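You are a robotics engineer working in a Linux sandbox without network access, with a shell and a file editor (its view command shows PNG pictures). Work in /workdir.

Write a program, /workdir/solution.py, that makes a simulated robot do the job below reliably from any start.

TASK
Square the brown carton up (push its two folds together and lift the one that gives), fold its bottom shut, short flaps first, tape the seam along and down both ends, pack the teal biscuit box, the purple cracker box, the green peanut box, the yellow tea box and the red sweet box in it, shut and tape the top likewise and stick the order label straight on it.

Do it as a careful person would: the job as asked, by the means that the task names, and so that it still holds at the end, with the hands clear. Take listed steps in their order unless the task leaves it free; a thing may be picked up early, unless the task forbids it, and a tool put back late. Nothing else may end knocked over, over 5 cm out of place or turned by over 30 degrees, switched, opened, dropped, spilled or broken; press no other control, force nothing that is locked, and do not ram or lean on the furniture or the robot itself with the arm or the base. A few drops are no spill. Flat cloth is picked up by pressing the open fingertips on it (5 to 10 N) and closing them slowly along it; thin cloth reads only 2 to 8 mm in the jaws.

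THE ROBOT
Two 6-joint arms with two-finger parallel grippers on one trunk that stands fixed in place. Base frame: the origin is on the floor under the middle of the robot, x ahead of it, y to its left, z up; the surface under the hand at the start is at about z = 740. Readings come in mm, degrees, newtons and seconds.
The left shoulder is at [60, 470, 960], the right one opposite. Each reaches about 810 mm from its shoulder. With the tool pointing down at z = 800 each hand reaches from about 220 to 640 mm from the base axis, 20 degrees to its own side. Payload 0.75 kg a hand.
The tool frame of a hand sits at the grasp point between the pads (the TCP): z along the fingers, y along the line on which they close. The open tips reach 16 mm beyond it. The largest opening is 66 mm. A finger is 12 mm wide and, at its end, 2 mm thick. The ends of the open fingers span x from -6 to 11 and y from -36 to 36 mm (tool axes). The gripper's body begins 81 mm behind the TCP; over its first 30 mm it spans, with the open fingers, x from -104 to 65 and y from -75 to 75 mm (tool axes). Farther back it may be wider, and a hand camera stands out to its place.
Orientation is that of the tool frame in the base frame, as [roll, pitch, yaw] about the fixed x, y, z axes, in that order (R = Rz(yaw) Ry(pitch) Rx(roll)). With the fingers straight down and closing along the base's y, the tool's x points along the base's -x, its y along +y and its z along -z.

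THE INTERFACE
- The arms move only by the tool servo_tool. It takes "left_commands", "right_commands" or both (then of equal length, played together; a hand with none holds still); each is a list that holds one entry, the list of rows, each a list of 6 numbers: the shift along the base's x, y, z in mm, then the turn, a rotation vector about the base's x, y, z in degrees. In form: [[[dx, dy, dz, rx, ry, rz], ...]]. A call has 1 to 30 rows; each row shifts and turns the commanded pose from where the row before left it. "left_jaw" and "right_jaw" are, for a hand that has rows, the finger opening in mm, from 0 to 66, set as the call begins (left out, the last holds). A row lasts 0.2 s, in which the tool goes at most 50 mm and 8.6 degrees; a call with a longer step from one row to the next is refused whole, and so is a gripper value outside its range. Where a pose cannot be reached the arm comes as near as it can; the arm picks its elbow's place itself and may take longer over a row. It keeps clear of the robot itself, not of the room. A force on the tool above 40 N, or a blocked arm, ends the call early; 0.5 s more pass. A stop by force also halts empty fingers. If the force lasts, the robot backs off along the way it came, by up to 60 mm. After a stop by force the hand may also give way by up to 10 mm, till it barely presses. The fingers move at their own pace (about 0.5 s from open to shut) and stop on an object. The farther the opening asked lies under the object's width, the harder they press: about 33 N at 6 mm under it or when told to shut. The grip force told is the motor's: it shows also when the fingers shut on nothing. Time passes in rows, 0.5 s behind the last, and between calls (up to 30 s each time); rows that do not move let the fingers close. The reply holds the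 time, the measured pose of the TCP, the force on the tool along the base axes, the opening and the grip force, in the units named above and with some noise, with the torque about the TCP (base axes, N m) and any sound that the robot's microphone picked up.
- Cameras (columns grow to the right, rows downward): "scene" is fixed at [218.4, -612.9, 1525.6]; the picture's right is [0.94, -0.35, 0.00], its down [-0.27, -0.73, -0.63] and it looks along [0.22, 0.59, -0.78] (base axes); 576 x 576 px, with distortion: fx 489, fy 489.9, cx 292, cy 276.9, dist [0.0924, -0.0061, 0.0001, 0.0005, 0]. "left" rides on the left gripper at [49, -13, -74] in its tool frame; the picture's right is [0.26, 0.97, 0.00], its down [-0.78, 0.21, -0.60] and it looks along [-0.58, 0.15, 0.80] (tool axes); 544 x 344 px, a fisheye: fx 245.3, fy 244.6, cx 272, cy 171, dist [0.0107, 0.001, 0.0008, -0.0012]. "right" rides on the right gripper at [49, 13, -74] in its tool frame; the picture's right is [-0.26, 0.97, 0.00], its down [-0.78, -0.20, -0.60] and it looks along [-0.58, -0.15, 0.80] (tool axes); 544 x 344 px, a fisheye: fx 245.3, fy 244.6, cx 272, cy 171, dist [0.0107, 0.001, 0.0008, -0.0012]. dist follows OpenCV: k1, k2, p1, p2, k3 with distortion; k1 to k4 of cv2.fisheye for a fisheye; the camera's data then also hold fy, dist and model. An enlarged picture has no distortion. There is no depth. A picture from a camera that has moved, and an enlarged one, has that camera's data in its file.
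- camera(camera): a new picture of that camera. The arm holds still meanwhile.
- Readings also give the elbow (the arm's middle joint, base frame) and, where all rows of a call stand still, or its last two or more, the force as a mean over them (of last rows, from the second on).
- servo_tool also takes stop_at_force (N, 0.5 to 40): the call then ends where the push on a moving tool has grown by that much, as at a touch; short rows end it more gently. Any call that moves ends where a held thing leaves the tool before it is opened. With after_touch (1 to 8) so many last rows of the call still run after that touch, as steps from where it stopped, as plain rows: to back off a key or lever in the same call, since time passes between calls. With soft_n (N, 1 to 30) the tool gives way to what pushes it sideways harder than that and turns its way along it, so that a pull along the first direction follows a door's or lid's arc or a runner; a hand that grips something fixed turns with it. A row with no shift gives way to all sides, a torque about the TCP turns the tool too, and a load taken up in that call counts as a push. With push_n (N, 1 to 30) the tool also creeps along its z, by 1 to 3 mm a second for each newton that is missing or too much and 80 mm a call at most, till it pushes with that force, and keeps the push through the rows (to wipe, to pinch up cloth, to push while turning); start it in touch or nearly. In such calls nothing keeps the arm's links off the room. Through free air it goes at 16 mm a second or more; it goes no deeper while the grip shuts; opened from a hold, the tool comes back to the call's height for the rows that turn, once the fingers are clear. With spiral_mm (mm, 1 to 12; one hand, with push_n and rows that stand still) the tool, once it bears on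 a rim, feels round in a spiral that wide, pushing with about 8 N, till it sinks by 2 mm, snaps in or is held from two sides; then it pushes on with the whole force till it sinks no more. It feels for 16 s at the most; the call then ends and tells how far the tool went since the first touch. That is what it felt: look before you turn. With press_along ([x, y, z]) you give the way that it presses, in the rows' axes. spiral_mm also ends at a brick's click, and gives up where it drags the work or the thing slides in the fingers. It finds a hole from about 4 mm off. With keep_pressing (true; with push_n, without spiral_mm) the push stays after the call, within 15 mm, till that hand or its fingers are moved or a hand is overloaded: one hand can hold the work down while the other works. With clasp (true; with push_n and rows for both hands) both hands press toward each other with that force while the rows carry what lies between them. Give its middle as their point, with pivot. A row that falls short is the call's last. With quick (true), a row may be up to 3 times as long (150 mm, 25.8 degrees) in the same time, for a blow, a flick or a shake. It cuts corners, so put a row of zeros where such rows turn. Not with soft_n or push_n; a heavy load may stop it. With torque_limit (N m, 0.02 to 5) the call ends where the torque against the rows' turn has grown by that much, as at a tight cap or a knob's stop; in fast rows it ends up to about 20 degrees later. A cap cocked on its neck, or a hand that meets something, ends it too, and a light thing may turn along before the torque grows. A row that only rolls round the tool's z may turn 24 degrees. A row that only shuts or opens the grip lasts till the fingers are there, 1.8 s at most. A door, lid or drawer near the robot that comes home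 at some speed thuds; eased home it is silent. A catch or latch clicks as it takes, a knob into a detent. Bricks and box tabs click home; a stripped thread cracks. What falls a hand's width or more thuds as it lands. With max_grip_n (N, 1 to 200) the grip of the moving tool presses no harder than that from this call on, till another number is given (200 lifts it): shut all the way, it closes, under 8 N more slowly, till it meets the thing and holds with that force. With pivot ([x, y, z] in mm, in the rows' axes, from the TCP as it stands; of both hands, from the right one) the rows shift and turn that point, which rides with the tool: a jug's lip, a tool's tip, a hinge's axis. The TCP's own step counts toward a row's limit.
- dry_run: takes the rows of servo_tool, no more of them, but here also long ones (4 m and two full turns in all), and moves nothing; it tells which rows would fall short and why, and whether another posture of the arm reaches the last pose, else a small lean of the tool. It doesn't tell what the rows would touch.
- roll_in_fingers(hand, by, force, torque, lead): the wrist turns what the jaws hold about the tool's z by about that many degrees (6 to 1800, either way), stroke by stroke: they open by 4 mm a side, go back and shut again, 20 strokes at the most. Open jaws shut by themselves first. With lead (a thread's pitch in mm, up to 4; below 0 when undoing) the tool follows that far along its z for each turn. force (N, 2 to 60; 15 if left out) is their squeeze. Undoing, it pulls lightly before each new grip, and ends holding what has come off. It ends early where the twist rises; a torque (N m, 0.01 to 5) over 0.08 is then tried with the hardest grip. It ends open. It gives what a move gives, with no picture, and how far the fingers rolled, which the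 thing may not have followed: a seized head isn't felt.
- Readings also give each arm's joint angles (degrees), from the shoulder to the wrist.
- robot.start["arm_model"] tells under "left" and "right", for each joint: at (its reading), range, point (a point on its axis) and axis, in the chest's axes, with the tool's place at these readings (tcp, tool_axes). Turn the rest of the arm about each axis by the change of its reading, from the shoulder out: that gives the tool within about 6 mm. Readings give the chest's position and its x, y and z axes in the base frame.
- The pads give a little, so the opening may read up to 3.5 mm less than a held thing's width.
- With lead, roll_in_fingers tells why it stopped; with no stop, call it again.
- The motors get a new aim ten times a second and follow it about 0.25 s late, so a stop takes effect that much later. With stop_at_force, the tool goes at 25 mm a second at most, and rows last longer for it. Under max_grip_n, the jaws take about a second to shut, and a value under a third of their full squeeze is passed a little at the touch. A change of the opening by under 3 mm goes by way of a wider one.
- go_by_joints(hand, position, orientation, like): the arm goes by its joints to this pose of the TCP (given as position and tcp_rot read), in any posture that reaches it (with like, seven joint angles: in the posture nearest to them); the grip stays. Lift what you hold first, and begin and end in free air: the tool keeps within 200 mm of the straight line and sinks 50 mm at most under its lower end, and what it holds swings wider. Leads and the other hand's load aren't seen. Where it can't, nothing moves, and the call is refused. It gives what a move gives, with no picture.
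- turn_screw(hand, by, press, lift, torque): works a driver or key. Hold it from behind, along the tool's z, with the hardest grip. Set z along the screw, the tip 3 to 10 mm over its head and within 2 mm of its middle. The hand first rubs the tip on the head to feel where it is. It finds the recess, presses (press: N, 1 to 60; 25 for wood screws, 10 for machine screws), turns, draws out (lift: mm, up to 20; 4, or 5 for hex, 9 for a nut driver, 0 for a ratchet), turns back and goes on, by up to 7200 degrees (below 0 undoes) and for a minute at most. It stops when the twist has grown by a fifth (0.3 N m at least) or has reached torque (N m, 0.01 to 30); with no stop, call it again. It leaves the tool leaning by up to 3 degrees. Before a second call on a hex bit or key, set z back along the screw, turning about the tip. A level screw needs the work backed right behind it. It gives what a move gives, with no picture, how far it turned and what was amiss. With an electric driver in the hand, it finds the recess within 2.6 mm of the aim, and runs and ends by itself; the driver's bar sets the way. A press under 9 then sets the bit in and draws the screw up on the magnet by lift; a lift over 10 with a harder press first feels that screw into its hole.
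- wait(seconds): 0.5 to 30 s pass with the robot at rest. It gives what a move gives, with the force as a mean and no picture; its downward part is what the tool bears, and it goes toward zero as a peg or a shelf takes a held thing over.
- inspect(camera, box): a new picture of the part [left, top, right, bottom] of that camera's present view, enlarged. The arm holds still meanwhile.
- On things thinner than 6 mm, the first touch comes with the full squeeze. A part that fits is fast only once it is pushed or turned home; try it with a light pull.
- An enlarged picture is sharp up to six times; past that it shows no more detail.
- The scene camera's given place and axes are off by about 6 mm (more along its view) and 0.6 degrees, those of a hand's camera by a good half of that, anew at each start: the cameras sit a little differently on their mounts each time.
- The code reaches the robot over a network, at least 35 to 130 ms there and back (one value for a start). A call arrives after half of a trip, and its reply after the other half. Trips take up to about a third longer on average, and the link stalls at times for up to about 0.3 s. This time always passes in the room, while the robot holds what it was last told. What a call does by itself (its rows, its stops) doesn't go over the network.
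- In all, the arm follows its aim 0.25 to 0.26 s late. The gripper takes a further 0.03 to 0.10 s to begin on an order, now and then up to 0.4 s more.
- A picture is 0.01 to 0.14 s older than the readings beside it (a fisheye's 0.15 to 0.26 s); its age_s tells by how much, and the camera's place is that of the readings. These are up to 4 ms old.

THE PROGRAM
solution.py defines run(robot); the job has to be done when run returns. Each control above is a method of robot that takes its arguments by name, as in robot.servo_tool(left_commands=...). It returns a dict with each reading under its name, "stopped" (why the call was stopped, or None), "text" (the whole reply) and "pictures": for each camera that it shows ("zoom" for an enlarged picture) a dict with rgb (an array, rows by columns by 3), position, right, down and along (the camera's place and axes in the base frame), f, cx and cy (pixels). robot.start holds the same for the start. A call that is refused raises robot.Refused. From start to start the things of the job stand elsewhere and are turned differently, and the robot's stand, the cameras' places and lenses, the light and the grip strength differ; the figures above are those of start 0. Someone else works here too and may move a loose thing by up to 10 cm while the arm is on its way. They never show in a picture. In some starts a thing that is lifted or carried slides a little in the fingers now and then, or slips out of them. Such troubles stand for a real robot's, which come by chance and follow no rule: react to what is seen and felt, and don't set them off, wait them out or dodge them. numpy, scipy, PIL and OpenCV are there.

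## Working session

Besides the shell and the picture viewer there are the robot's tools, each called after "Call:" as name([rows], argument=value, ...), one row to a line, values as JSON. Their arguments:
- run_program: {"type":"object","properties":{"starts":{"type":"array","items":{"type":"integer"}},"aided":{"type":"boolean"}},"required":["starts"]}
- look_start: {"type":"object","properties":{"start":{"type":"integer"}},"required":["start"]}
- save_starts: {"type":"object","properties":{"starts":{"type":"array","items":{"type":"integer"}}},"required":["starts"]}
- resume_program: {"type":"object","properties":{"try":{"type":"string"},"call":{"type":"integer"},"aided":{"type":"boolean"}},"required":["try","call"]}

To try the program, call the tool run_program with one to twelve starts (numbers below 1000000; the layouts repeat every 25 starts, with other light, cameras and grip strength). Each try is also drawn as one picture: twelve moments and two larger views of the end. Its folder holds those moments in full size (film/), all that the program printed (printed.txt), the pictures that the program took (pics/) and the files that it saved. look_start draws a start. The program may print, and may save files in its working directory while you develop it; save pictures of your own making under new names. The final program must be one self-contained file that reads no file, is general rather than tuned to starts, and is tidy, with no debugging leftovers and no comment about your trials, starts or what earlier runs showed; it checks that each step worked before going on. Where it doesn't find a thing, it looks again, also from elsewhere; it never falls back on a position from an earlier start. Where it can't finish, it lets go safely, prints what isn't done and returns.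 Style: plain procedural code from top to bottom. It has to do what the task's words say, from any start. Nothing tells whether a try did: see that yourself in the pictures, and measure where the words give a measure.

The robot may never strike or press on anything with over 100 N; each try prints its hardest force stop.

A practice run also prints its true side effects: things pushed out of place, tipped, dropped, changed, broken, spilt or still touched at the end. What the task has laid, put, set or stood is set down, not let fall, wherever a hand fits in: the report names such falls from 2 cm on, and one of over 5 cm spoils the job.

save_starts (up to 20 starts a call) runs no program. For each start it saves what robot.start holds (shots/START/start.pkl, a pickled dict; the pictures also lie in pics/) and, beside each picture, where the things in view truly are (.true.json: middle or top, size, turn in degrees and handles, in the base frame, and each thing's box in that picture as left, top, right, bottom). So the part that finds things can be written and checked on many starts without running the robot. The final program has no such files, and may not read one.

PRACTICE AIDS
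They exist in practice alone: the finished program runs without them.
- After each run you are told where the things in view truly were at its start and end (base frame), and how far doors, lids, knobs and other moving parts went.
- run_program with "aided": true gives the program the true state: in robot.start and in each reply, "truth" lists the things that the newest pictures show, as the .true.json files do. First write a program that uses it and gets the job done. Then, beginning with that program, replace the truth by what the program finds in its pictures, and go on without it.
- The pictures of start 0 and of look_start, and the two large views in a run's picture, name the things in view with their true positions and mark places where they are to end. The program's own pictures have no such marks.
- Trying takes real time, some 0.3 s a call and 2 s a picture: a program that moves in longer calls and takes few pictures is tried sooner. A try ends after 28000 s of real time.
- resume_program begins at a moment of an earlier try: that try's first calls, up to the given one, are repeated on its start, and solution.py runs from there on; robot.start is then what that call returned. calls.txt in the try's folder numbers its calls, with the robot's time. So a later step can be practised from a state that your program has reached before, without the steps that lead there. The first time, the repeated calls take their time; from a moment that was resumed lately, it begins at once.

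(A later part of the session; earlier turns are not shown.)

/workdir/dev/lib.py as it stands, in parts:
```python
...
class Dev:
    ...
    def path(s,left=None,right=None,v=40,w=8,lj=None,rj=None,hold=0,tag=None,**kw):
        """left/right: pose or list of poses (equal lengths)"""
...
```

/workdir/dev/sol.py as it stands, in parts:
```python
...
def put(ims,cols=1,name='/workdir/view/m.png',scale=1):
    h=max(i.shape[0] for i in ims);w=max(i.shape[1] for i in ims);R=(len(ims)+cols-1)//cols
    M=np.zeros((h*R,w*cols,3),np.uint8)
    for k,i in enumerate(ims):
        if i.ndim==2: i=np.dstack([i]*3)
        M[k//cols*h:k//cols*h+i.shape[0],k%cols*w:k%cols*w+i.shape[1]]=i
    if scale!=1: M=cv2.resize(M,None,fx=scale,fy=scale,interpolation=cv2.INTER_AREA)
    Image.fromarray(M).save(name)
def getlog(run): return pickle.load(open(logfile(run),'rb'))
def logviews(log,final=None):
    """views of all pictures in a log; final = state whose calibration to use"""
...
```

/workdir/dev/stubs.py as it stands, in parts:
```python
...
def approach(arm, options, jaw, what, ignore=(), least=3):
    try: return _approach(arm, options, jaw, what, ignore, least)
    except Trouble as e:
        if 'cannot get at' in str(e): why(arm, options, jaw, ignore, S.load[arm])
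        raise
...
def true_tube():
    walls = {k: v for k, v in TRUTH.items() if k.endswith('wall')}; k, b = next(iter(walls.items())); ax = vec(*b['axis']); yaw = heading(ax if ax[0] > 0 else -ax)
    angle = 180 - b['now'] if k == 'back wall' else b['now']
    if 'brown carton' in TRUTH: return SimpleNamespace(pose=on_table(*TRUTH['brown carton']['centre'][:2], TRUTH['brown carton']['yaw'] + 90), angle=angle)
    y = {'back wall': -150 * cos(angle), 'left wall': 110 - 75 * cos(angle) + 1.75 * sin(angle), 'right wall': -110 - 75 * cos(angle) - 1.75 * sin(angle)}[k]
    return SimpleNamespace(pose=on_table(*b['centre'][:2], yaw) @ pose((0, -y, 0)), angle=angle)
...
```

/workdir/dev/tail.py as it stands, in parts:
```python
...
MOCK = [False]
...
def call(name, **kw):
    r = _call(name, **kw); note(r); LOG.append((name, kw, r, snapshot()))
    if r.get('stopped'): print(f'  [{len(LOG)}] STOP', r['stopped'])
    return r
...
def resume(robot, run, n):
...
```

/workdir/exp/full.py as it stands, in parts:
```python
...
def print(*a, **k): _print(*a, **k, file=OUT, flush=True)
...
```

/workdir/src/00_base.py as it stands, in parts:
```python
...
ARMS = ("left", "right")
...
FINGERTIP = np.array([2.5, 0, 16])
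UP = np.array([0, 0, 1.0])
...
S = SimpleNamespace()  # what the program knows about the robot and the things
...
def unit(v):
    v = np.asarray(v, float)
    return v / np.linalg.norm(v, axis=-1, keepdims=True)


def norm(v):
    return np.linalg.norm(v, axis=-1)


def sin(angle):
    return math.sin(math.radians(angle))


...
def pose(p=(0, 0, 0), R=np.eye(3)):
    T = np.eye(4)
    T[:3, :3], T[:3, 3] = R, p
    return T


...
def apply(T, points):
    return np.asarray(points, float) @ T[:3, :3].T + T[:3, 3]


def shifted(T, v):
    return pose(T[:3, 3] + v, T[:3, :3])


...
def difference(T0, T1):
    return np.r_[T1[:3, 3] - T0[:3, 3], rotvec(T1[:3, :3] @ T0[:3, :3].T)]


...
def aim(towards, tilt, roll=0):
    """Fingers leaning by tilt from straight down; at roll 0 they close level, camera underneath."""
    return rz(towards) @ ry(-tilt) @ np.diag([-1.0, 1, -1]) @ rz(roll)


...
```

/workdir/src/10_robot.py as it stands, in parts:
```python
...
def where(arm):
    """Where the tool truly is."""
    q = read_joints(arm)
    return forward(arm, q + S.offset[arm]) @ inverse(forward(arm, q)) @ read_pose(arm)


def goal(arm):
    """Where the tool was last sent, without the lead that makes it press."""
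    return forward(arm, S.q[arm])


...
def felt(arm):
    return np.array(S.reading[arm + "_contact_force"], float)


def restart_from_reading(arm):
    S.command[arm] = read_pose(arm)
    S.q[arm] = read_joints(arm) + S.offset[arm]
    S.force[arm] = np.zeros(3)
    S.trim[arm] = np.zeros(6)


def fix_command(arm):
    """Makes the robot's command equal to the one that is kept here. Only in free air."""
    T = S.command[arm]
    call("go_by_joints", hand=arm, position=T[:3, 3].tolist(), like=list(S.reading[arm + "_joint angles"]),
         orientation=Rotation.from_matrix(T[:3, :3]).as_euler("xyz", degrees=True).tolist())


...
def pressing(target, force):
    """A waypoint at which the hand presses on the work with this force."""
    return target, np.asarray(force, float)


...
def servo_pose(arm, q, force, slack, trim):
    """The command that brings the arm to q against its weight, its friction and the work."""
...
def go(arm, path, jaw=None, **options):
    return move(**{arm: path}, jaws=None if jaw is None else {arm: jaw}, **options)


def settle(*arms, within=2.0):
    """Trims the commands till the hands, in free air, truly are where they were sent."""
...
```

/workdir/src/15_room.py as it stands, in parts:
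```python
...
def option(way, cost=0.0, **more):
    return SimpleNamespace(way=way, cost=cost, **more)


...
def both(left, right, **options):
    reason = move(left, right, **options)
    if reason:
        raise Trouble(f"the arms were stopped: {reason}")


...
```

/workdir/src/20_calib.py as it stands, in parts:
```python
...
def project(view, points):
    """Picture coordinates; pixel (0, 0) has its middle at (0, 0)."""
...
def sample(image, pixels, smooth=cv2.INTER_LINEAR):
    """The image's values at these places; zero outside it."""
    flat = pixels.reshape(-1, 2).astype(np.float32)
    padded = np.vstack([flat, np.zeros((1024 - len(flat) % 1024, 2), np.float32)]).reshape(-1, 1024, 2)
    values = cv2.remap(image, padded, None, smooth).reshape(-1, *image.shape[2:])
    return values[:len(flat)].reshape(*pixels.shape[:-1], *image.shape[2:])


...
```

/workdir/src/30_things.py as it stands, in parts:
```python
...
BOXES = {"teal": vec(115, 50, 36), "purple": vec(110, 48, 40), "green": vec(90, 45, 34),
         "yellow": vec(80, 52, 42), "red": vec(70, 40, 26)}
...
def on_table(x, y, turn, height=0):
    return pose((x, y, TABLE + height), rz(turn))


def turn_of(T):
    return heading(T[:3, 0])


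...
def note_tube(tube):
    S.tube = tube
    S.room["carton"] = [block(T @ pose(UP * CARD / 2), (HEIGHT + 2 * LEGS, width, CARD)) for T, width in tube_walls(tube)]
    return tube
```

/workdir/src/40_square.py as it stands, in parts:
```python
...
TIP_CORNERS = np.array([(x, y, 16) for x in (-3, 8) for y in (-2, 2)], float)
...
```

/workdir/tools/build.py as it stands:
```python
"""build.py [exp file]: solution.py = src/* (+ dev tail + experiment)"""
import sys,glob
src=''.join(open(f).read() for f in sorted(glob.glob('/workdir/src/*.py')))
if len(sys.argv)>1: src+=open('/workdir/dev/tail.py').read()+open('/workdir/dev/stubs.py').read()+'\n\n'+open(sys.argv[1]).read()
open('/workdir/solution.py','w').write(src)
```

```bash
cd /workdir; cat src/20_calib.py; ls runs/067_start2/pics | grep png | tr '\n' ' '
```

```text
# ---------------------------------------------------------------- cameras and their calibration

SURVEY = np.array([[29, 32, 60, 0, 86, 91], [79, 9, 124, -77, 73, 161], [56, -9, 141, -53, 79, 38],
                   [67, -4, 126, -80, 66, -12], [27, 29, 72, 32, 82, -8], [10, 37, 66, 59, 88, -140],
                   [-19, -21, 148, 75, 54, -38]], float)
TEXTURED_PLANES = ((pose((0, 0, 770)), (250, 760, -700, 420)),
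                   (pose((810, 0, 850), frame((-0.87, 0, 0.49), (0, 1, 0))), (-130, 160, -900, 400)))
OPEN_FINGERS = ([(0, 116), (55, 124), (196, 94), (198, 132), (144, 242), (114, 320), (130, 344), (0, 344)],
                [(349, 132), (332, 160), (351, 260), (356, 344), (544, 344), (534, 236), (505, 216), (470, 214)])


def true_camera(view, offset, mount, scene_error):
    if view.camera == "scene":
        return stepped(view.given, scene_error)
    arm = view.camera
    local = inverse(forward(arm, view.q)) @ view.given
    return forward(arm, view.q + offset[arm]) @ stepped(local, mount[arm])


def as_view(camera, picture):
    u, _, vt = np.linalg.svd(np.column_stack([picture[k] for k in ("right", "down", "along")]))
    view = SimpleNamespace(camera=camera, rgb=np.ascontiguousarray(picture["rgb"]),
                           given=pose(picture["position"], u @ vt), model=picture.get("model"),
                           dist=picture.get("dist"), centre=vec(picture["cx"], picture["cy"]),
                           focal=vec(picture["f"], picture.get("fy", picture["f"])),
                           q=None if camera == "scene" else read_joints(camera))
    view.pose = true_camera(view, S.offset, S.mount, S.scene_error)
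    view.free = np.ones(view.rgb.shape[:2], np.uint8)
    if view.model == "fisheye":
        free = cv2.circle(0 * view.free, (272, 171), 266, 1, -1)
        cv2.fillPoly(free, [np.array(finger) for finger in OPEN_FINGERS], 0)
        view.free = free if camera == "left" else free[:, ::-1].copy()
    return view


def look(camera):
    return as_view(camera, call("camera", camera=camera)["pictures"][camera])


def distortion(view, r):
    """The factor by which the lens stretches the radius r."""
    if not view.model:
        return 1 + 0 * r
    k = view.dist if view.model == "fisheye" else (view.dist[0], view.dist[1], view.dist[4], 0)
    r2 = r * r
    return 1 + r2 * (k[0] + r2 * (k[1] + r2 * (k[2] + r2 * k[3])))


def project(view, points):
    """Picture coordinates; pixel (0, 0) has its middle at (0, 0)."""
    p = (np.asarray(points, float) - view.pose[:3, 3]) @ view.pose[:3, :3]
    across = np.hypot(p[..., 0], p[..., 1]) + 1e-9
    r = np.minimum(np.arctan2(across, p[..., 2]), 1.5)
    if view.model != "fisheye":
        r = np.tan(np.minimum(r, 1.1))
    return p[..., :2] * (r * distortion(view, r) / across)[..., None] * view.focal + view.centre - 0.5


def local_rays(view, pixels):
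    p = (np.asarray(pixels, float) + 0.5 - view.centre) / view.focal
    seen = r = norm(p) + 1e-9
    for _ in range(6):
        r = seen / distortion(view, r)
    angle = r if view.model == "fisheye" else np.arctan(r)
    return np.concatenate([p * (np.sin(angle) / seen)[..., None], np.cos(angle)[..., None]], -1)


def rays(view, pixels):
    return local_rays(view, pixels) @ view.pose[:3, :3].T


def sample(image, pixels, smooth=cv2.INTER_LINEAR):
    """The image's values at these places; zero outside it."""
    flat = pixels.reshape(-1, 2).astype(np.float32)
    padded = np.vstack([flat, np.zeros((1024 - len(flat) % 1024, 2), np.float32)]).reshape(-1, 1024, 2)
    values = cv2.remap(image, padded, None, smooth).reshape(-1, *image.shape[2:])
    return values[:len(flat)].reshape(*pixels.shape[:-1], *image.shape[2:])


def plane_features(view, plane, extent, step=1.2):
    """Keypoints of the picture as it would look from straight above the plane."""
    x, y = np.meshgrid(np.arange(extent[0], extent[1], step), np.arange(extent[3], extent[2], -step))
    points = apply(plane, np.dstack([x, y, 0 * x]))
    pixels = project(view, points)
    flat = sample(cv2.cvtColor(view.rgb, cv2.COLOR_RGB2GRAY), pixels, cv2.INTER_CUBIC)
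    usable = sample(view.free, pixels, cv2.INTER_NEAREST) * (unit(view.pose[:3, 3] - points) @ plane[:3, 2] > 0.3)
    sift = cv2.SIFT_create(1200, contrastThreshold=0.02)
    keys, marks = sift.detectAndCompute(flat, cv2.erode(usable, np.ones((7, 7))))
    if marks is None:
        keys, marks = [], np.zeros((0, 128), np.float32)
    at = (np.array([k.pt for k in keys]).reshape(-1, 2) - 0.25) * step
    points = apply(plane, np.column_stack([extent[0] + at[:, 0], extent[3] - at[:, 1], 0 * at[:, 0]]))
    return SimpleNamespace(points=points, rays=local_rays(view, project(view, points)),
                           marks=np.sqrt(marks / marks.sum(1, keepdims=True)), turns=vec(*[k.angle for k in keys]))


def matched_points(views, features, strict):
    """Points seen in three or more views: for each sighting its view, its point's number, its ray and its place."""
    first = np.cumsum([0] + [len(f.points) for f in features])
    links = [np.zeros((0, 2), int)]
    for (i, a), (j, b) in itertools.combinations(enumerate(features), 2):
        if min(len(a.points), len(b.points)) < 5:
            continue
        alike = a.marks @ b.marks.T
        alike[norm(a.points[:, None] - b.points) > (60 if strict else 130)] = 0
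        alike[np.abs(wrap(a.turns[:, None] - b.turns)) > 25] = 0
        if strict:
            A, B = views[i].pose, views[j].pose
            planes = unit(np.cross(A[:3, 3] - B[:3, 3], a.rays @ A[:3, :3].T))
            alike[np.abs(planes @ B[:3, :3] @ b.rays.T) > 0.015] = 0
        partner, (second, best) = alike.argmax(1), np.partition(alike, -2, axis=1)[:, -2:].T
        good = (alike.argmax(0)[partner] == np.arange(len(partner))) & (1 - best < 0.5 * (1 - np.maximum(second, 0.8)))
        if good.sum() >= 4:
            links.append(np.column_stack([first[i] + np.flatnonzero(good), first[j] + partner[good]]))
    links = np.vstack(links)
    label = connected_components(coo_matrix((np.ones(len(links)), links.T), shape=(first[-1],) * 2), False)[1]
    kept = np.flatnonzero(np.bincount(label)[label] >= 3)
    return (np.searchsorted(first, kept, "right") - 1, label[kept],
            np.vstack([f.rays for f in features])[kept], np.vstack([f.points for f in features])[kept])


def adjust(views, bundle, heights=None):
    """Fits joint offsets, camera mounts and points to the sightings. Returns the sightings' errors in pixels."""
    def cameras(x, among):
        return [true_camera(v, dict(zip(ARMS, (x[:6], x[6:12]))), dict(zip(ARMS, (x[12:18], x[18:24]))), x[24:])
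                for v in among]

    spread = np.r_[[1, 1, 1, 3, 3, 3] * 2, [2.5, 2.5, 2.5, 0.3, 0.3, 0.3] * 2, [8, 8, 8, 0.6, 0.6, 0.6]] / 2
    x = np.concatenate([*S.offset.values(), *S.mount.values(), S.scene_error])
    view_of, point_of, points = bundle.view, bundle.point, bundle.points
    side = unit(np.cross(bundle.rays, (0, 1, 0)))
    sides = np.stack([side, np.cross(bundle.rays, side)], 1) * 245
    for n in range(18):
        poses = np.array(cameras(x, views))
        moves = np.array([[difference(a, b) * 100 for a, b in zip(poses, cameras(x + 0.01 * e, views))]
                          for e in np.eye(30)]).transpose(1, 2, 0)
        axes = np.einsum("nij,nkj->nki", poses[view_of, :3, :3], sides)
        line = points[point_of] - poses[view_of, :3, 3]
        miss = np.einsum("nki,ni->nk", axes, unit(line))
        weight = (1 + (norm(miss) / max(0.7, 20 * 0.6 ** n)) ** 2) ** (-0.5 if n < 7 else -1)
        by_point = (axes - miss[..., None] * unit(line)[:, None]) * (weight / norm(line))[:, None, None]
        by_turn = np.radians(np.cross(axes, unit(line)[:, None])) * weight[:, None, None]
        by_x = np.concatenate([-by_point, by_turn], 2) @ moves[view_of]
        errors = miss * weight[:, None]
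        own, mixed = np.tile(np.eye(3) * 1e-5, (len(points), 1, 1)), np.zeros((len(points), 3, 30))
        pull = np.zeros((len(points), 3))
        np.add.at(own, point_of, by_point.transpose(0, 2, 1) @ by_point)
        np.add.at(mixed, point_of, by_point.transpose(0, 2, 1) @ by_x)
        np.add.at(pull, point_of, np.einsum("nki,nk->ni", by_point, errors))
        if heights is not None:
            known = heights > 0
            own[known, 2, 2] += 0.5
            pull[known, 2] += 0.5 * (points[known, 2] - heights[known])
        own = np.linalg.inv(own)
        flat = by_x.reshape(-1, 30)
        normal = flat.T @ flat + np.diag(spread ** -2.0) - mixed.reshape(-1, 30).T @ (own @ mixed).reshape(-1, 30)
        slope = flat.T @ errors.ravel() + x / spread ** 2 - np.einsum("nij,ni->j", own @ mixed, pull)
        step = -np.linalg.solve(normal, slope)
        x = x + step
        points -= np.einsum("nij,nj->ni", own, pull + mixed @ step)
    S.offset, S.mount, S.scene_error = dict(zip(ARMS, (x[:6], x[6:12]))), dict(zip(ARMS, (x[12:18], x[18:24]))), x[24:]
    for view, T in zip(views, cameras(x, views)):
        view.pose = T
    return norm(miss)


def calibrate(views):
    """Finds the joints' zero errors and the cameras' true places from what the views have in common."""
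    features = [[plane_features(view, *plane) for view in views] for plane in TEXTURED_PLANES]
    for strict in (False, True):
        found = [matched_points(views, of_plane, strict) for of_plane in features]
        labels = np.concatenate([2 * f[1] + k for k, f in enumerate(found)])
        view_of, _, directions, places = (np.concatenate(part) for part in zip(*found))
        point_of = np.unique(labels, return_inverse=True)[1]
        if len(point_of) < 200:
            raise Trouble("the pictures have too little in common to calibrate the arms")
        points = np.array([np.median(places[point_of == k], 0) for k in range(point_of.max() + 1)])
        bundle = SimpleNamespace(view=view_of, point=point_of, rays=directions, points=points)
        bundle.errors = adjust(views, bundle)
    return bundle


def survey(middle):
    """Pictures of the table, whose things lie round this y, from both hands in very different postures."""
    views, turn = [], vec(np.clip(-middle / 10, -5, 25), 0, 0, 0, 0, 0)
    for q in SURVEY:
        both(q + turn, q - turn, speed=45, turn=8, jaws=dict.fromkeys(ARMS, 66), hold=1)
        views += [look(arm) for arm in ARMS]
    both(PARK, PARK, speed=45, turn=8)
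    return views + [S.scene]


def close_up(point, size):
    """An enlarged picture from the fixed camera of a place that is this wide."""
    half = min(size / 2 * S.scene.focal[0] / norm(point - S.scene.pose[:3, 3]), 287)
    u, v = np.clip(project(S.scene, point), half, 576 - half)
    box = [int(u - half), int(v - half), int(u + half), int(v + half)]
    return as_view("scene", call("inspect", camera="scene", box=box)["pictures"]["zoom"])


def views_of(point, size):
    """New pictures from those cameras that have the place in sight."""
    views = []
    for arm in ARMS:
        x, y, z = apply(inverse(where(arm)), point) - (49, 0, -74)
        if norm((x, y, z)) < 620 and unit((x, y, z)) @ (-0.58, -0.15 * MIRROR[arm], 0.8) > 0.55:
            views.append(look(arm))
    return views + [close_up(point, size)]
000_left.png 000_right.png 000_scene.png 005_scene.png 007_left.png 008_right.png 011_left.png 012_right.png 014_left.png 015_right.png 018_left.png 019_right.png 021_left.png 022_right.png 025_left.png 026_right.png 029_left.png 030_right.png 032_scene.png 033_left.png 034_zoom.png 035_left.png 036_zoom.png 037_left.png 038_zoom.png 039_zoom.png 040_left.png 041_zoom.png 042_zoom.png 043_right.png 044_zoom.png 045_left.png 046_right.png 047_zoom.png 048_zoom.png 
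```

```bash
cd /workdir; cat > /tmp/a.py <<'E'
import sys; sys.path.insert(0,'dev')
from sol import *
st,log=getlog('067_start2'); V=logviews(log[:41],log[40][3])
def ortho(v,x0,x1,y0,y1,z,s):
    X,Y=np.meshgrid(np.arange(x1,x0,-s),np.arange(y1,y0,-s),indexing='ij')
    return sample(v.rgb,project(v,np.dstack([X,Y,0*X+z])),cv2.INTER_CUBIC)
ims=[]
for v in V:
    if v.n in (41,) or v.camera!='scene' and v.n<32:
        d=[norm(v.pose[:3,3]-p) for p in ((434,160,745),(434,-210,750))]
        print(v.n,v.camera,np.round(d))
v=[v for v in V if v.n==41][0]
put([cv2.resize(v.rgb,None,fx=1.6,fy=1.6,interpolation=cv2.INTER_CUBIC)])
E
timeout 100 python3 /tmp/a.py
```

```text
6 left [316. 492.]
7 right [452. 306.]
9 left [297. 450.]
10 right [414. 313.]
12 left [396. 675.]
13 right [635. 369.]
15 left [371. 589.]
16 right [556. 368.]
18 left [300. 504.]
19 right [469. 286.]
21 left [324. 582.]
22 right [538. 290.]
24 left [410. 704.]
25 right [659. 375.]
28 left [511. 776.]
30 left [511. 776.]
41 right [747. 489.]
```

View /workdir/view/m.png

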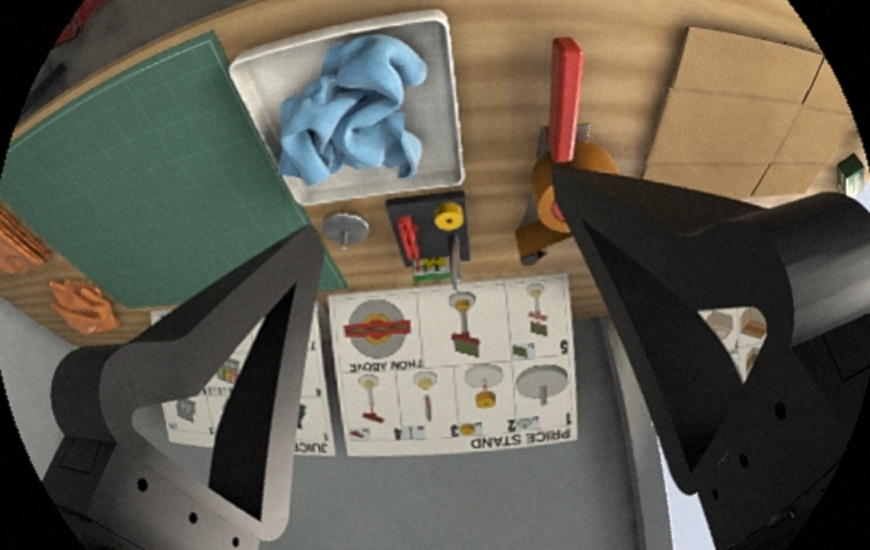

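```bash
cd /workdir; cat > /tmp/a.py <<'E'
import sys; sys.path.insert(0,'dev')
from sol import *
f=lambda p:np.array(Image.open(p).convert('RGB'))
ims=[f(p) for p in ('runs/067_start2/pics/047_zoom.png','runs/006_start2/pics/009_zoom.png','runs/006_start2/pics/010_zoom.png','runs/010_start2/pics/028_zoom.png')]
print([i.shape for i in ims]); put(ims,2)
E
timeout 100 python3 /tmp/a.py
```

```text
[(576, 576, 3), (576, 576, 3), (576, 576, 3), (576, 576, 3)]
```

View /workdir/view/m.png

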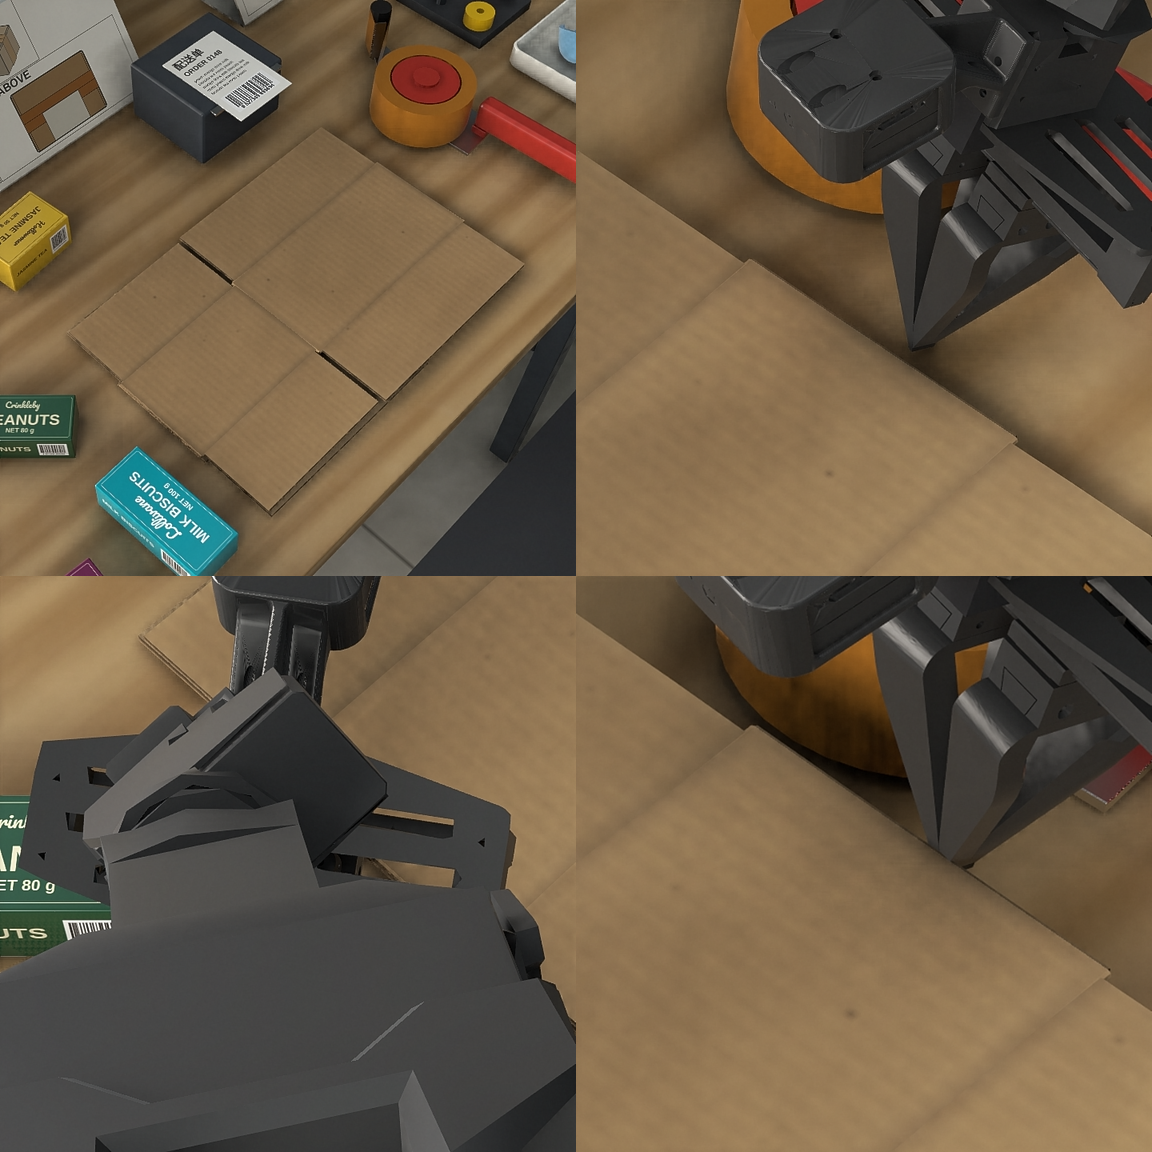

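```bash
cd /workdir
cat > exp/sq4.py <<'E'
def lowest(T): return apply(T, TIP_CORNERS)[:, 2].min()
def fold_pose(tube, side, along, towards, tilt, roll, h, gap):
    R = aim(towards, tilt, roll); c = TIP_CORNERS @ R.T
    y = 110 + gap - c[:, 1].min() if side == 'left' else -260 - gap - c[:, 1].max()
    return tube.pose @ pose((along, y, h - c[:, 2].min()), R)
def state(z):
    if MOCK[0]: return ''
    a = S.tube.pose[:3, 1]
    return f" | {true_tube().angle} z{lowest(where('left')) - z['left']:.1f},{lowest(where('right')) - z['right']:.1f} f{felt('left') @ a:.0f},{felt('right') @ a:.0f} g{(apply(where('left'), FINGERTIP) - apply(where('right'), FINGERTIP)) @ a:.1f}"
def trial(l, r, F, mode):
    tube = S.tube if MOCK[0] else note_tube(true_tube()); across = tube.pose[:3, 1]
    P = lambda side, h, gap: fold_pose(tube, side, *(l if side == 'left' else r), h, gap)
    both(P('left', 25, 6), P('right', 25, 8), speed=20, jaws=dict(left=0, right=0)); settle(*ARMS)
    both(pressing(P('left', 0, 6), -UP * 4), pressing(P('right', 0, 8), -UP * 4), speed=8, hold=1)
    z = {a: lowest(where(a)) for a in ARMS}
    L, R = P('left', z['left'] - 740, 6), P('right', z['right'] - 740, -6)
    both([pressing(L, -UP * 6)] * 2, [P('right', z['right'] - 739, 8), pressing(R, across * 4)], speed=5, hold=2)
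    if not MOCK[0]: L, R = (shifted(T, where(a)[:3, 3] - T[:3, 3]) for a, T in zip(ARMS, (L, R)))
    line = unit((L - R)[:3, 3] * (1, 1, 0)); o = f'{l} {r} F{F} {mode}' + state(z)
    if mode == 'lead':
        hold = pressing(L, -line * 11 - UP * (F - 7))
        both([pressing(L, -UP * (F - 7)), hold], [pressing(R, across * 4), pressing(R, line * F)], speed=5, hold=2); o += state(z)
        for up in (14, 28):
            both(hold, pressing(shifted(R, UP * up), line * F), speed=7, hold=3); o += state(z)
        both([hold, pressing(L, -UP * 8), L], [pressing(R, line * F), R, R], speed=10)
    else:
        rows = [[0] * 6] * 18 + [[0, 0, 3, 0, 0, 0]] * 10 + [[0] * 6] * 2
        if mode == 'clasp': rep = call('servo_tool', left_commands=[[[0] * 6] * 30], right_commands=[rows], clasp=True, push_n=F)
        else:
            go('left', pressing(L, -line * 8 - UP * (F - 7)))
            rep = call('servo_tool', right_commands=[rows], push_n=F, press_along=line.tolist())
        o += state(z); print('    ', [t for t in rep['text'].split('\n') if not t.startswith(('left_', 'right_', 'chest'))])
        for a in ARMS: restart_from_reading(a)
    print(o, tube.pose[:2, 3], round(turn_of(tube.pose)))
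    both([shifted(goal('left'), across * 10 + UP * 6), shifted(L, across * 14 + UP * 45)], [shifted(R, -across * 8 + UP * 6), shifted(R, -across * 14 + UP * 45)], speed=10)
    if mode != 'lead' and not MOCK[0]:
        for a in ARMS: restart_from_reading(a); fix_command(a)
TRIALS = [((45, -75, 20, 0), (-45, 75, 10, 0), 24, 'lead'), ((45, -75, 12, 0), (-45, 75, 10, 0), 24, 'lead'), ((45, -75, 20, 0), (-45, 75, 28, 0), 24, 'lead'),
          ((10, -75, 20, 0), (0, 75, 10, 0), 26, 'push'), ((10, -75, 20, 0), (0, 75, 10, 0), 26, 'clasp')]
def run(robot):
    resume(robot, '067_start2', 41)
    tube = S.tube
    for arm, t in (('right', TRIALS[0][1]), ('left', TRIALS[0][0])):
        approach(arm, [option([fold_pose(tube, arm, *t, h, 8) for h in (70, 25)])], 0, arm, ['carton', 'table', 'gun', *BOXES], least=-30)
    for t in TRIALS[:3 if MOCK[0] else 9]:
        try: trial(*t)
        except Trouble as e:
            print(t, e); both(shifted(goal('left'), (0, 12, 30)), shifted(goal('right'), (0, -12, 30)))
E
python3 tools/build.py exp/sq4.py && timeout 300 python3 tools/mock2.py 2 | grep -v "table -\?[0-9]*$" | tail -8 | cut -c1-200
```

```text
   call 63 left: table 0 green 2
   call 64 left: table 0 green 2
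   call 65 left: table 0 green 2
   call 66 left: table 0 green 2
(45, -75, 20, 0) (-45, 75, 28, 0) F24 lead [434.  50.] 0
   call 67 left: table 0 green 1 carton 6
   call 67 right: table 0 carton -1
mock ok, time 49 calls 67
```

Call:
resume_program(try="067_start2", call=41, aided=true)

```text
start 2: the program ran to its end; ended at 120 s after 45 calls; force stops 3, the hardest at 40 N; side effects: none; picture: runs/074_start2/film.png
truly, at the start (base frame, mm): brown carton middle [434.0, 50.0, 742.0], turned -90.0 degrees; teal biscuit box middle [359.0, 225.0, 758.0], turned 2.0 degrees; brown carton inside top [384.0, 50.0, 818.0], turned -90.0 degrees; purple cracker box middle [319.0, 326.0, 760.0], turned 175.0 degrees; green peanut box middle [509.0, 253.0, 757.0], turned -135.0 degrees; yellow tea box middle [667.0, 123.0, 761.0], turned 96.0 degrees; red sweet box middle [606.0, 313.0, 753.0], turned -93.0 degrees; order label middle [649.0, -145.0, 815.0], turned -90.0 degrees; brown carton back bottom flap middle [340.0, -100.0, 751.0], turned to 0.0 degrees (shut 90.0, open 0.0); brown carton front bottom flap middle [340.0, 50.0, 742.0], turned to 0.0 degrees (shut 90.0, open 0.0); brown carton back wall middle [434.0, -100.0, 751.0], turned to 178.0 degrees (shut 90.0, open 0.0); brown carton left bottom flap middle [344.0, 85.0, 748.0], turned to 0.0 degrees (shut 90.0, open 0.0); brown carton left wall middle [434.0, 85.0, 748.0], turned to 2.0 degrees (shut 90.0, open 0.0); brown carton back top flap middle [528.0, -100.0, 751.0], turned to 0.0 degrees (shut 90.0, open 0.0); brown carton front top flap middle [528.0, 50.0, 742.0], turned to 0.0 degrees (shut 90.0, open 0.0); brown carton left top flap middle [524.0, 85.0, 748.0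], turned to 0.0 degrees (shut 90.0, open 0.0)
truly, at the end (base frame, mm): brown carton middle [498.0, 140.0, 742.0], turned -107.0 degrees; teal biscuit box middle [355.0, 278.0, 758.0], turned 35.0 degrees; brown carton inside top [450.0, 154.0, 818.0], turned -107.0 degrees; purple cracker box middle [311.0, 338.0, 760.0], turned -176.0 degrees; green peanut box middle [511.0, 301.0, 757.0], turned -151.0 degrees; yellow tea box middle [669.0, 123.0, 761.0], turned 93.0 degrees; red sweet box middle [606.0, 313.0, 753.0], turned -93.0 degrees; order label middle [649.0, -145.0, 815.0], turned -90.0 degrees; brown carton left wall middle [508.0, 174.0, 748.0], turned to 2.0 degrees (shut 90.0, open 0.0); brown carton right wall middle [445.0, -37.0, 744.0], turned to 2.0 degrees (shut 90.0, open 0.0); brown carton left bottom flap middle [421.0, 200.0, 748.0], turned to -0.1 degrees (shut 90.0, open 0.0); brown carton left top flap middle [594.0, 148.0, 748.0], turned to 0.0 degrees (shut 90.0, open 0.0); brown carton right bottom flap middle [359.0, -11.0, 744.0], turned to 0.0 degrees (shut 90.0, open 0.0); brown carton back wall middle [455.0, -3.0, 751.0], turned to 178.0 degrees (shut 90.0, open 0.0); brown carton right top flap middle [531.0, -63.0, 744.0], turned to 0.0 degrees (shut 90.0, open 0.0); brown carton front bottom flap middle [408.0, 167.0, 742.0], turned to 0.3 degrees (shut 90.0, open 0.0)
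truly, parts that move: brown carton back bottom flap turns from 90 (shut) to 0 (open) degrees: 0 at the start, 0 to 0 on the way, 0 at the end; brown carton front bottom flap turns from 90 (shut) to 0 (open) degrees: 0 at the start, 0 to 0.4 on the way, 0.3 at the end; brown carton back wall turns from 90 (shut) to 0 (open) degrees: 178 at the start, 164.1 to 178 on the way, 178 at the end; brown carton left bottom flap turns from 90 (shut) to 0 (open) degrees: 0 at the start, -0.1 to 0 on the way, -0.1 at the end; brown carton left wall turns from 90 (shut) to 0 (open) degrees: 2 at the start, 2 to 15.9 on the way, 2 at the end; brown carton back top flap turns from 90 (shut) to 0 (open) degrees: 0 at the start, 0 to 0 on the way, 0 at the end; brown carton front top flap turns from 90 (shut) to 0 (open) degrees: 0 at the start, 0 to 0.2 on the way, 0.2 at the end; brown carton left top flap turns from 90 (shut) to 0 (open) degrees: 0 at the start, 0 to 0 on the way, 0 at the end
  [49] STOP stopped in row 4 (left hand): the force on the tool passed its limit at 40 N (the readings are from after the stop); the commanded pose is now the measured one
((45, -75, 20, 0), (-45, 75, 10, 0), 24, 'lead') the arms were stopped: stopped in row 4 (left hand): the force on the tool passed its limit at 40 N (the readings are from after the stop); the commanded pose is now the measured one
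(45, -75, 12, 0) (-45, 75, 10, 0) F24 lead | 2.0 z-0.0,3.9 f2,-7 g375.7 | 2.6 z-0.1,7.4 f13,-25 g371.1 | 8.6 z-0.1,23.1 f14,-22 g369.8 | 15.9 z-0.1,42.0 f14,-21 g366.0 [443.  65.] -2
(45, -75, 20, 0) (-45, 75, 28, 0) F24 lead | 2.0 z0.1,3.7 f2,-7 g376.4 | 2.0 z-0.2,22.6 f11,1 g341.8 | 2.0 z-0.1,41.6 f11,4 g337.8 | 2.0 z-0.1,56.8 f11,5 g338.1 [479.  73.] -11
  [75] STOP stopped in row 14 (right hand): the force on the tool passed its limit at 40 N (the readings are from after the stop); the commanded pose is now the measured one
     ['time_s: 105.0', "right joints allow a turn about the tool's z of: [180.0, -160.0]", 'stops so far: 2, the hardest at 40 N', 'stopped in row 14 (right hand): the force on the tool passed its limit at 40 N (the readings are from after the stop); the commanded pose is now the measured one']
(10, -75, 20, 0) (0, 75, 10, 0) F26 push | 2.0 z-4.2,5.4 f-2,-9 g375.8 | 2.0 z-6.5,5.4 f0,3 g371.8 [469.  91.] -20
  [83] STOP stopped in row 7 (right hand): the force on the tool passed its limit at 40 N (the readings are from after the stop); the commanded pose is now the measured one
     ['time_s: 116.1', "left joints allow a turn about the tool's z of: [90.0, -260.0]", "right joints allow a turn about the tool's z of: [190.0, -160.0]", 'stops so far: 3, the hardest at 40 N', 'stopped in row 7 (right hand): the force on the tool passed its limit at 40 N (the readings are from after the stop); the commanded pose is now the measured one']
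(10, -75, 20, 0) (0, 75, 10, 0) F26 clasp | 2.0 z-2.4,1.3 f0,-11 g381.1 | 2.0 z-2.9,0.2 f0,3 g381.2 [485. 119.] -17
```

```bash
cd /workdir
cat > exp/sq5.py <<'E'
def lowest(T): return apply(T, TIP_CORNERS)[:, 2].min()
def fold_pose(tube, side, along, towards, tilt, roll, h, gap):
    R = aim(towards, tilt, roll); c = TIP_CORNERS @ R.T
    y = 110 + gap - c[:, 1].min() if side == 'left' else -260 - gap - c[:, 1].max()
    return tube.pose @ pose((along, y, h - c[:, 2].min()), R)
def now(): return S.tube if MOCK[0] else note_tube(true_tube())
def recentre(home, l, r):
    tube = now()
    if norm(difference(tube.pose, home)[:3]) < 9 and abs(turn_of(tube.pose)) < 3: return
    P = lambda F, side, h: fold_pose(SimpleNamespace(pose=F), side, 0, *(l if side == 'left' else r)[1:], h + (8 if side == 'left' else 12), -30)
    both(P(tube.pose, 'left', 20), P(tube.pose, 'right', 20), speed=20, jaws=dict(left=0, right=0))
    d = home[:3, 3] - tube.pose[:3, 3]; f = unit(d + 1e-6) * 2
    both(*[[pressing(P(tube.pose, a, 0), -UP * 4), pressing(P(home, a, 0), f - UP * 4), P(home, a, 20)] for a in ARMS], speed=10)
    if MOCK[0]: S.tube.pose = home
def state(z):
    if MOCK[0]: return ''
    a = S.tube.pose[:3, 1]
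    return f" |{true_tube().angle} z{lowest(where('right')) - z['right']:.0f} f{-felt('right') @ a:.0f}"
def trial(l, r):
    recentre(on_table(385, 40, 0), l, r)
    tube = now(); across = tube.pose[:3, 1]
    P = lambda side, h, gap: shifted(fold_pose(tube, side, *(l if side == 'left' else r), h, gap), (0, -4, 0))
    both(P('left', 22, 6), P('right', 22, 9), speed=20, jaws=dict(left=0, right=0)); settle(*ARMS)
    both(pressing(P('left', 0, 6), -UP * 3), pressing(P('right', 0, 9), -UP * 3), speed=6, hold=1)
    z = {a: lowest(where(a)) for a in ARMS}
    L, R = P('left', z['left'] - 740, 6), P('right', z['right'] - 742, -7)
    both([pressing(L, -UP * 5)] * 2, [P('right', z['right'] - 742, 9), pressing(R, across * 4)], speed=5, hold=2)
    if not MOCK[0]: L, R = (shifted(T, (where(a)[:3, 3] - T[:3, 3]) * (1, 1, 0)) for a, T in zip(ARMS, (L, R)))
    line = unit((L - R)[:3, 3] * (1, 1, 0)); o = f'{l[1:]} {r[1:]}' + state(z)
    hold = lambda F: pressing(L, -line * F * 0.45 - UP * (2 + F * 0.4))
    both(hold(10), pressing(R, line * 10 - UP * 2), speed=5, hold=1)
    for F in (10, 13, 16, 19, 22, 25, 28):
        both(hold(F), pressing(shifted(R, UP * 16), line * F), speed=7, hold=1); o += state(z)
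        if MOCK[0]: print(F, [round(norm(difference(servo_pose(a, S.q[a], 0 * UP, 0, 0), S.command[a])[:3])) for a in ARMS])
        if not MOCK[0] and true_tube().angle > 3.5: break
    print(o, 'F', F, 'Lz', round(lowest(where('left')) - z['left'], 1), tube.pose[:2, 3], round(turn_of(tube.pose)))
    both([hold(6), pressing(L, -UP * 3), shifted(L, across * 8 + UP * 6), shifted(L, across * 8 + UP * 35)], [pressing(R, line * 6), R, shifted(R, -across * 8 + UP * 6), shifted(R, -across * 14 + UP * 35)], speed=10)
TRIALS = [((45, -75, lt, lr), (-42, 75, rt, 0)) for lt, lr, rt in ((12, 0, 10), (20, 0, 10), (4, 0, 10), (27, 0, 10), (12, 0, 0), (12, 0, 17), (20, 0, 17), (20, 0, 0), (12, 0, 10), (25, 90, 10), (12, 90, 10))]
def run(robot):
    resume(robot, '067_start2', 41)
    tube = S.tube
    for arm, t in (('right', TRIALS[0][1]), ('left', TRIALS[0][0])):
        approach(arm, [option([fold_pose(tube, arm, *t, h, -30) for h in (80, 40)])], 0, arm, ['carton', 'table', 'gun', *BOXES], least=-30)
    for t in TRIALS[:1 if MOCK[0] else 99]:
        try: trial(*t)
        except Trouble as e:
            print(t, str(e)[:90]); both(shifted(goal('left'), (0, 8, 35)), shifted(goal('right'), (0, -12, 35)))
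E
python3 tools/build.py exp/sq5.py && timeout 300 python3 tools/mock2.py 2 | grep -v "table -\?[0-9]*$" | tail -28 | cut -c1-200
```

```text
10 [19, 25]
13 [23, 30]
16 [28, 36]
19 [33, 42]
22 [38, 47]
25 [43, 53]
28 [47, 59]
(-75, 12, 0) (75, 10, 0) F 28 Lz 0.0 [385.  40.] 0
mock ok, time 27 calls 57
```

Call:
resume_program(try="067_start2", call=41, aided=true)

```text
start 2: the program ran to its end; ended at 268 s after 154 calls; force stops 2, the hardest at 40 N; side effects: none; picture: runs/075_start2/film.png
truly, at the start (base frame, mm): brown carton middle [434.0, 50.0, 742.0], turned -90.0 degrees; teal biscuit box middle [359.0, 225.0, 758.0], turned 2.0 degrees; brown carton inside top [384.0, 50.0, 818.0], turned -90.0 degrees; purple cracker box middle [319.0, 326.0, 760.0], turned 175.0 degrees; green peanut box middle [509.0, 253.0, 757.0], turned -135.0 degrees; yellow tea box middle [667.0, 123.0, 761.0], turned 96.0 degrees; red sweet box middle [606.0, 313.0, 753.0], turned -93.0 degrees; order label middle [649.0, -145.0, 815.0], turned -90.0 degrees; brown carton back bottom flap middle [340.0, -100.0, 751.0], turned to 0.0 degrees (shut 90.0, open 0.0); brown carton front bottom flap middle [340.0, 50.0, 742.0], turned to 0.0 degrees (shut 90.0, open 0.0); brown carton back wall middle [434.0, -100.0, 751.0], turned to 178.0 degrees (shut 90.0, open 0.0); brown carton left bottom flap middle [344.0, 85.0, 748.0], turned to 0.0 degrees (shut 90.0, open 0.0); brown carton left wall middle [434.0, 85.0, 748.0], turned to 2.0 degrees (shut 90.0, open 0.0); brown carton back top flap middle [528.0, -100.0, 751.0], turned to 0.0 degrees (shut 90.0, open 0.0); brown carton front top flap middle [528.0, 50.0, 742.0], turned to 0.0 degrees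 (shut 90.0, open 0.0); brown carton left top flap middle [524.0, 85.0, 748.0], turned to 0.0 degrees (shut 90.0, open 0.0)
truly, at the end (base frame, mm): brown carton middle [458.0, 87.0, 742.0], turned -102.0 degrees; teal biscuit box middle [362.0, 243.0, 758.0], turned -2.0 degrees; brown carton inside top [409.0, 97.0, 818.0], turned -102.0 degrees; purple cracker box middle [319.0, 326.0, 760.0], turned 175.0 degrees; green peanut box middle [511.0, 258.0, 757.0], turned -134.0 degrees; yellow tea box middle [667.0, 123.0, 761.0], turned 96.0 degrees; red sweet box middle [606.0, 313.0, 753.0], turned -93.0 degrees; order label middle [649.0, -145.0, 815.0], turned -90.0 degrees; brown carton left wall middle [465.0, 121.0, 748.0], turned to 2.0 degrees (shut 90.0, open 0.0); brown carton left top flap middle [553.0, 103.0, 748.0], turned to 0.0 degrees (shut 90.0, open 0.0); brown carton right wall middle [421.0, -95.0, 744.0], turned to 2.0 degrees (shut 90.0, open 0.0); brown carton right bottom flap middle [333.0, -76.0, 744.0], turned to 0.2 degrees (shut 90.0, open 0.0); brown carton back wall middle [428.0, -60.0, 751.0], turned to 178.0 degrees (shut 90.0, open 0.0); brown carton front top flap middle [550.0, 68.0, 742.0], turned to 0.3 degrees (shut 90.0, open 0.0); brown carton back bottom flap middle [336.0, -41.0, 751.0], turned to 0.1 degrees (shut 90.0, open 0.0); brown carton left bottom flap middle [377.0, 139.0, 748.0], turned to 0.1 degrees (shut 90.0, open 0.0)
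truly, parts that move: brown carton back bottom flap turns from 90 (shut) to 0 (open) degrees: 0 at the start, 0 to 0.1 on the way, 0.1 at the end; brown carton front bottom flap turns from 90 (shut) to 0 (open) degrees: 0 at the start, 0 to 0.3 on the way, 0.2 at the end; brown carton back wall turns from 90 (shut) to 0 (open) degrees: 178 at the start, 170.6 to 178 on the way, 178 at the end; brown carton left bottom flap turns from 90 (shut) to 0 (open) degrees: 0 at the start, 0 to 0.1 on the way, 0.1 at the end; brown carton left wall turns from 90 (shut) to 0 (open) degrees: 2 at the start, 2 to 9.4 on the way, 2 at the end; brown carton back top flap turns from 90 (shut) to 0 (open) degrees: 0 at the start, 0 to 0.1 on the way, 0.1 at the end; brown carton front top flap turns from 90 (shut) to 0 (open) degrees: 0 at the start, 0 to 0.4 on the way, 0.3 at the end; brown carton left top flap turns from 90 (shut) to 0 (open) degrees: 0 at the start, 0 to 0.1 on the way, 0 at the end
(-75, 12, 0) (75, 10, 0) |2.0 z0 f5 |2.0 z20 f5 |2.0 z20 f9 |2.0 z21 f12 |2.0 z21 f16 |2.0 z22 f16 |2.0 z22 f19 |2.0 z22 f25 F 28 Lz -0.3 [397.  41.] 0
  [63] STOP stopped in row 6 (right hand): the force on the tool passed its limit at 40 N (the readings are from after the stop); the commanded pose is now the measured one
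((45, -75, 20, 0), (-42, 75, 10, 0)) the arms were stopped: stopped in row 6 (right hand): the force on the tool passed its lim
(-75, 4, 0) (75, 10, 0) |2.0 z1 f10 |2.0 z16 f11 |2.0 z16 f14 |2.0 z16 f20 |2.0 z17 f24 |2.0 z17 f30 |2.0 z18 f30 |2.0 z18 f34 F 28 Lz -0.5 [389.  41.] -1
(-75, 27, 0) (75, 10, 0) |2.0 z2 f6 |2.0 z17 f9 |2.0 z18 f12 |2.0 z18 f13 |2.0 z20 f16 |2.0 z20 f18 |2.0 z21 f24 |9.4 z21 f26 F 28 Lz -0.0 [389.  45.] 0
(-75, 12, 0) (75, 0, 0) |2.0 z0 f9 |2.0 z16 f9 |2.0 z18 f13 |2.0 z18 f13 |2.0 z18 f18 |2.0 z19 f16 |2.0 z20 f19 |2.0 z20 f25 F 28 Lz -0.3 [400.  47.] -2
(-75, 12, 0) (75, 17, 0) |2.0 z0 f5 |2.0 z19 f5 |2.0 z21 f7 |2.0 z21 f11 |2.0 z21 f13 |2.0 z22 f16 |2.0 z22 f19 |2.0 z22 f23 F 28 Lz -0.4 [401.  46.] -3
  [132] STOP stopped in row 5 (right hand): the force on the tool passed its limit at 40 N (the readings are from after the stop); the commanded pose is now the measured one
((45, -75, 20, 0), (-42, 75, 17, 0)) the arms were stopped: stopped in row 5 (right hand): the force on the tool passed its lim
(-75, 20, 0) (75, 0, 0) |2.0 z1 f11 |2.0 z17 f11 |2.0 z18 f11 |2.0 z18 f12 |2.0 z19 f20 |2.0 z19 f19 |2.0 z20 f22 |9.4 z21 f25 F 28 Lz -0.4 [424.  50.] -8
(-75, 12, 0) (75, 10, 0) |2.0 z2 f8 |2.0 z21 f7 |2.0 z22 f13 |2.0 z22 f12 |2.0 z23 f16 |2.0 z23 f21 |2.0 z24 f20 |2.0 z24 f26 F 28 Lz -0.3 [406.  51.] -4
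  [179] STOP stopped in row 2 (left hand): the arm was blocked (hand on something outside); the commanded pose is now the measured one
((45, -75, 25, 90), (-42, 75, 10, 0)) the arms were stopped: stopped in row 2 (left hand): the arm was blocked (hand on somethin
  [194] STOP stopped in row 2 (left hand): the arm was blocked (hand on something outside); the commanded pose is now the measured one
((45, -75, 12, 90), (-42, 75, 10, 0)) the arms were stopped: stopped in row 2 (left hand): the arm was blocked (hand on somethin
```

```bash
cd /workdir
python3 - <<'E'
s=open('/workdir/exp/sq5.py').read()
a=s.index('def trial'); b=s.index('def run')
s=s[:a]+'''def lead_edge(T, across): 
    c = apply(T, TIP_CORNERS); return c[(c @ across).argmax(), 2]
def trial(l, r, h):
    recentre(on_table(385, 36, 0), l, r)
    tube = now(); across = tube.pose[:3, 1]
    P = lambda side, h, gap: shifted(fold_pose(tube, side, *(l if side == 'left' else r), h, gap), (0, -4, 0))
    both(P('left', 22, 6), P('right', 22, 9), speed=20, jaws=dict(left=0, right=0)); settle(*ARMS)
    both(pressing(P('left', 0, 6), -UP * 3), pressing(P('right', 0, 9), -UP * 3), speed=6, hold=1)
    z = {a: lowest(where(a)) for a in ARMS}
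    up = z['right'] - 740 + h - 11 * sin(r[2])
    L, R = P('left', z['left'] - 740, 6), P('right', up, -7)
    both([pressing(L, -UP * 5)] * 2, [P('right', up, 9), P('right', up, 5)], speed=5); settle('right', within=0.6)
    h0 = lead_edge(where('right'), across) - z['right']
    go('right', pressing(R, across * 4), speed=5, hold=2)
    if not MOCK[0]: L, R = (shifted(T, (where(a)[:3, 3] - T[:3, 3]) * (1, 1, 0)) for a, T in zip(ARMS, (L, R)))
    line = unit((L - R)[:3, 3] * (1, 1, 0)); o = f"{l[1:]} {r[1:]} h{h}: {h0:.1f} {lead_edge(where('right'), across) - z['right']:.1f} L{lead_edge(where('left'), -across) - z['left']:.1f}"
    hold = lambda F: pressing(L, -line * F * 0.45 - UP * (2 + F * 0.4))
    both(hold(10), pressing(R, line * 10 - UP * 2), speed=5, hold=1); o += state(z)
    for F in (10, 13, 16, 19, 22, 25, 28):
        both(hold(F), pressing(shifted(R, UP * (F + 2)), line * F), speed=7, hold=1); o += state(z)
        if not MOCK[0] and (true_tube().angle > 3.5 or (where('left') - where('right'))[:3, 3] @ across < (L - R)[:3, 3] @ across - 15): break
    print(o, 'F', F, 'Lz', round(lowest(where('left')) - z['left'], 1), tube.pose[:2, 3], round(turn_of(tube.pose)))
    both([hold(6), pressing(L, -UP * 3), shifted(L, across * 8 + UP * 6), shifted(L, across * 8 + UP * 35)], [pressing(shifted(R, UP * 6), line * 6), shifted(R, UP * 6), shifted(R, -across * 8 + UP * 8), shifted(R, -across * 14 + UP * 35)], speed=10)
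TRIALS = [((45, -85, lt, 0), (-42, 85, rt, 0), h) for lt, rt, h in ((25, 24, 7), (25, 24, 5.5), (25, 24, 8.5), (25, 17, 7), (25, 17, 8.5), (18, 24, 7), (31, 24, 7), (25, 30, 7), (25, 10, 8.5), (25, 24, 7))]
'''+s[b:]
open('/workdir/exp/sq6.py','w').write(s)
E
python3 tools/build.py exp/sq6.py && timeout 300 python3 tools/mock2.py 2 | grep -v "table -\?[0-9]*$" | tail -8 | cut -c1-200
```

```text
(-85, 25, 0) (85, 24, 0) h7: 7.0 7.0 L4.6 F 28 Lz 0.0 [385.  36.] 0
mock ok, time 28 calls 58
```

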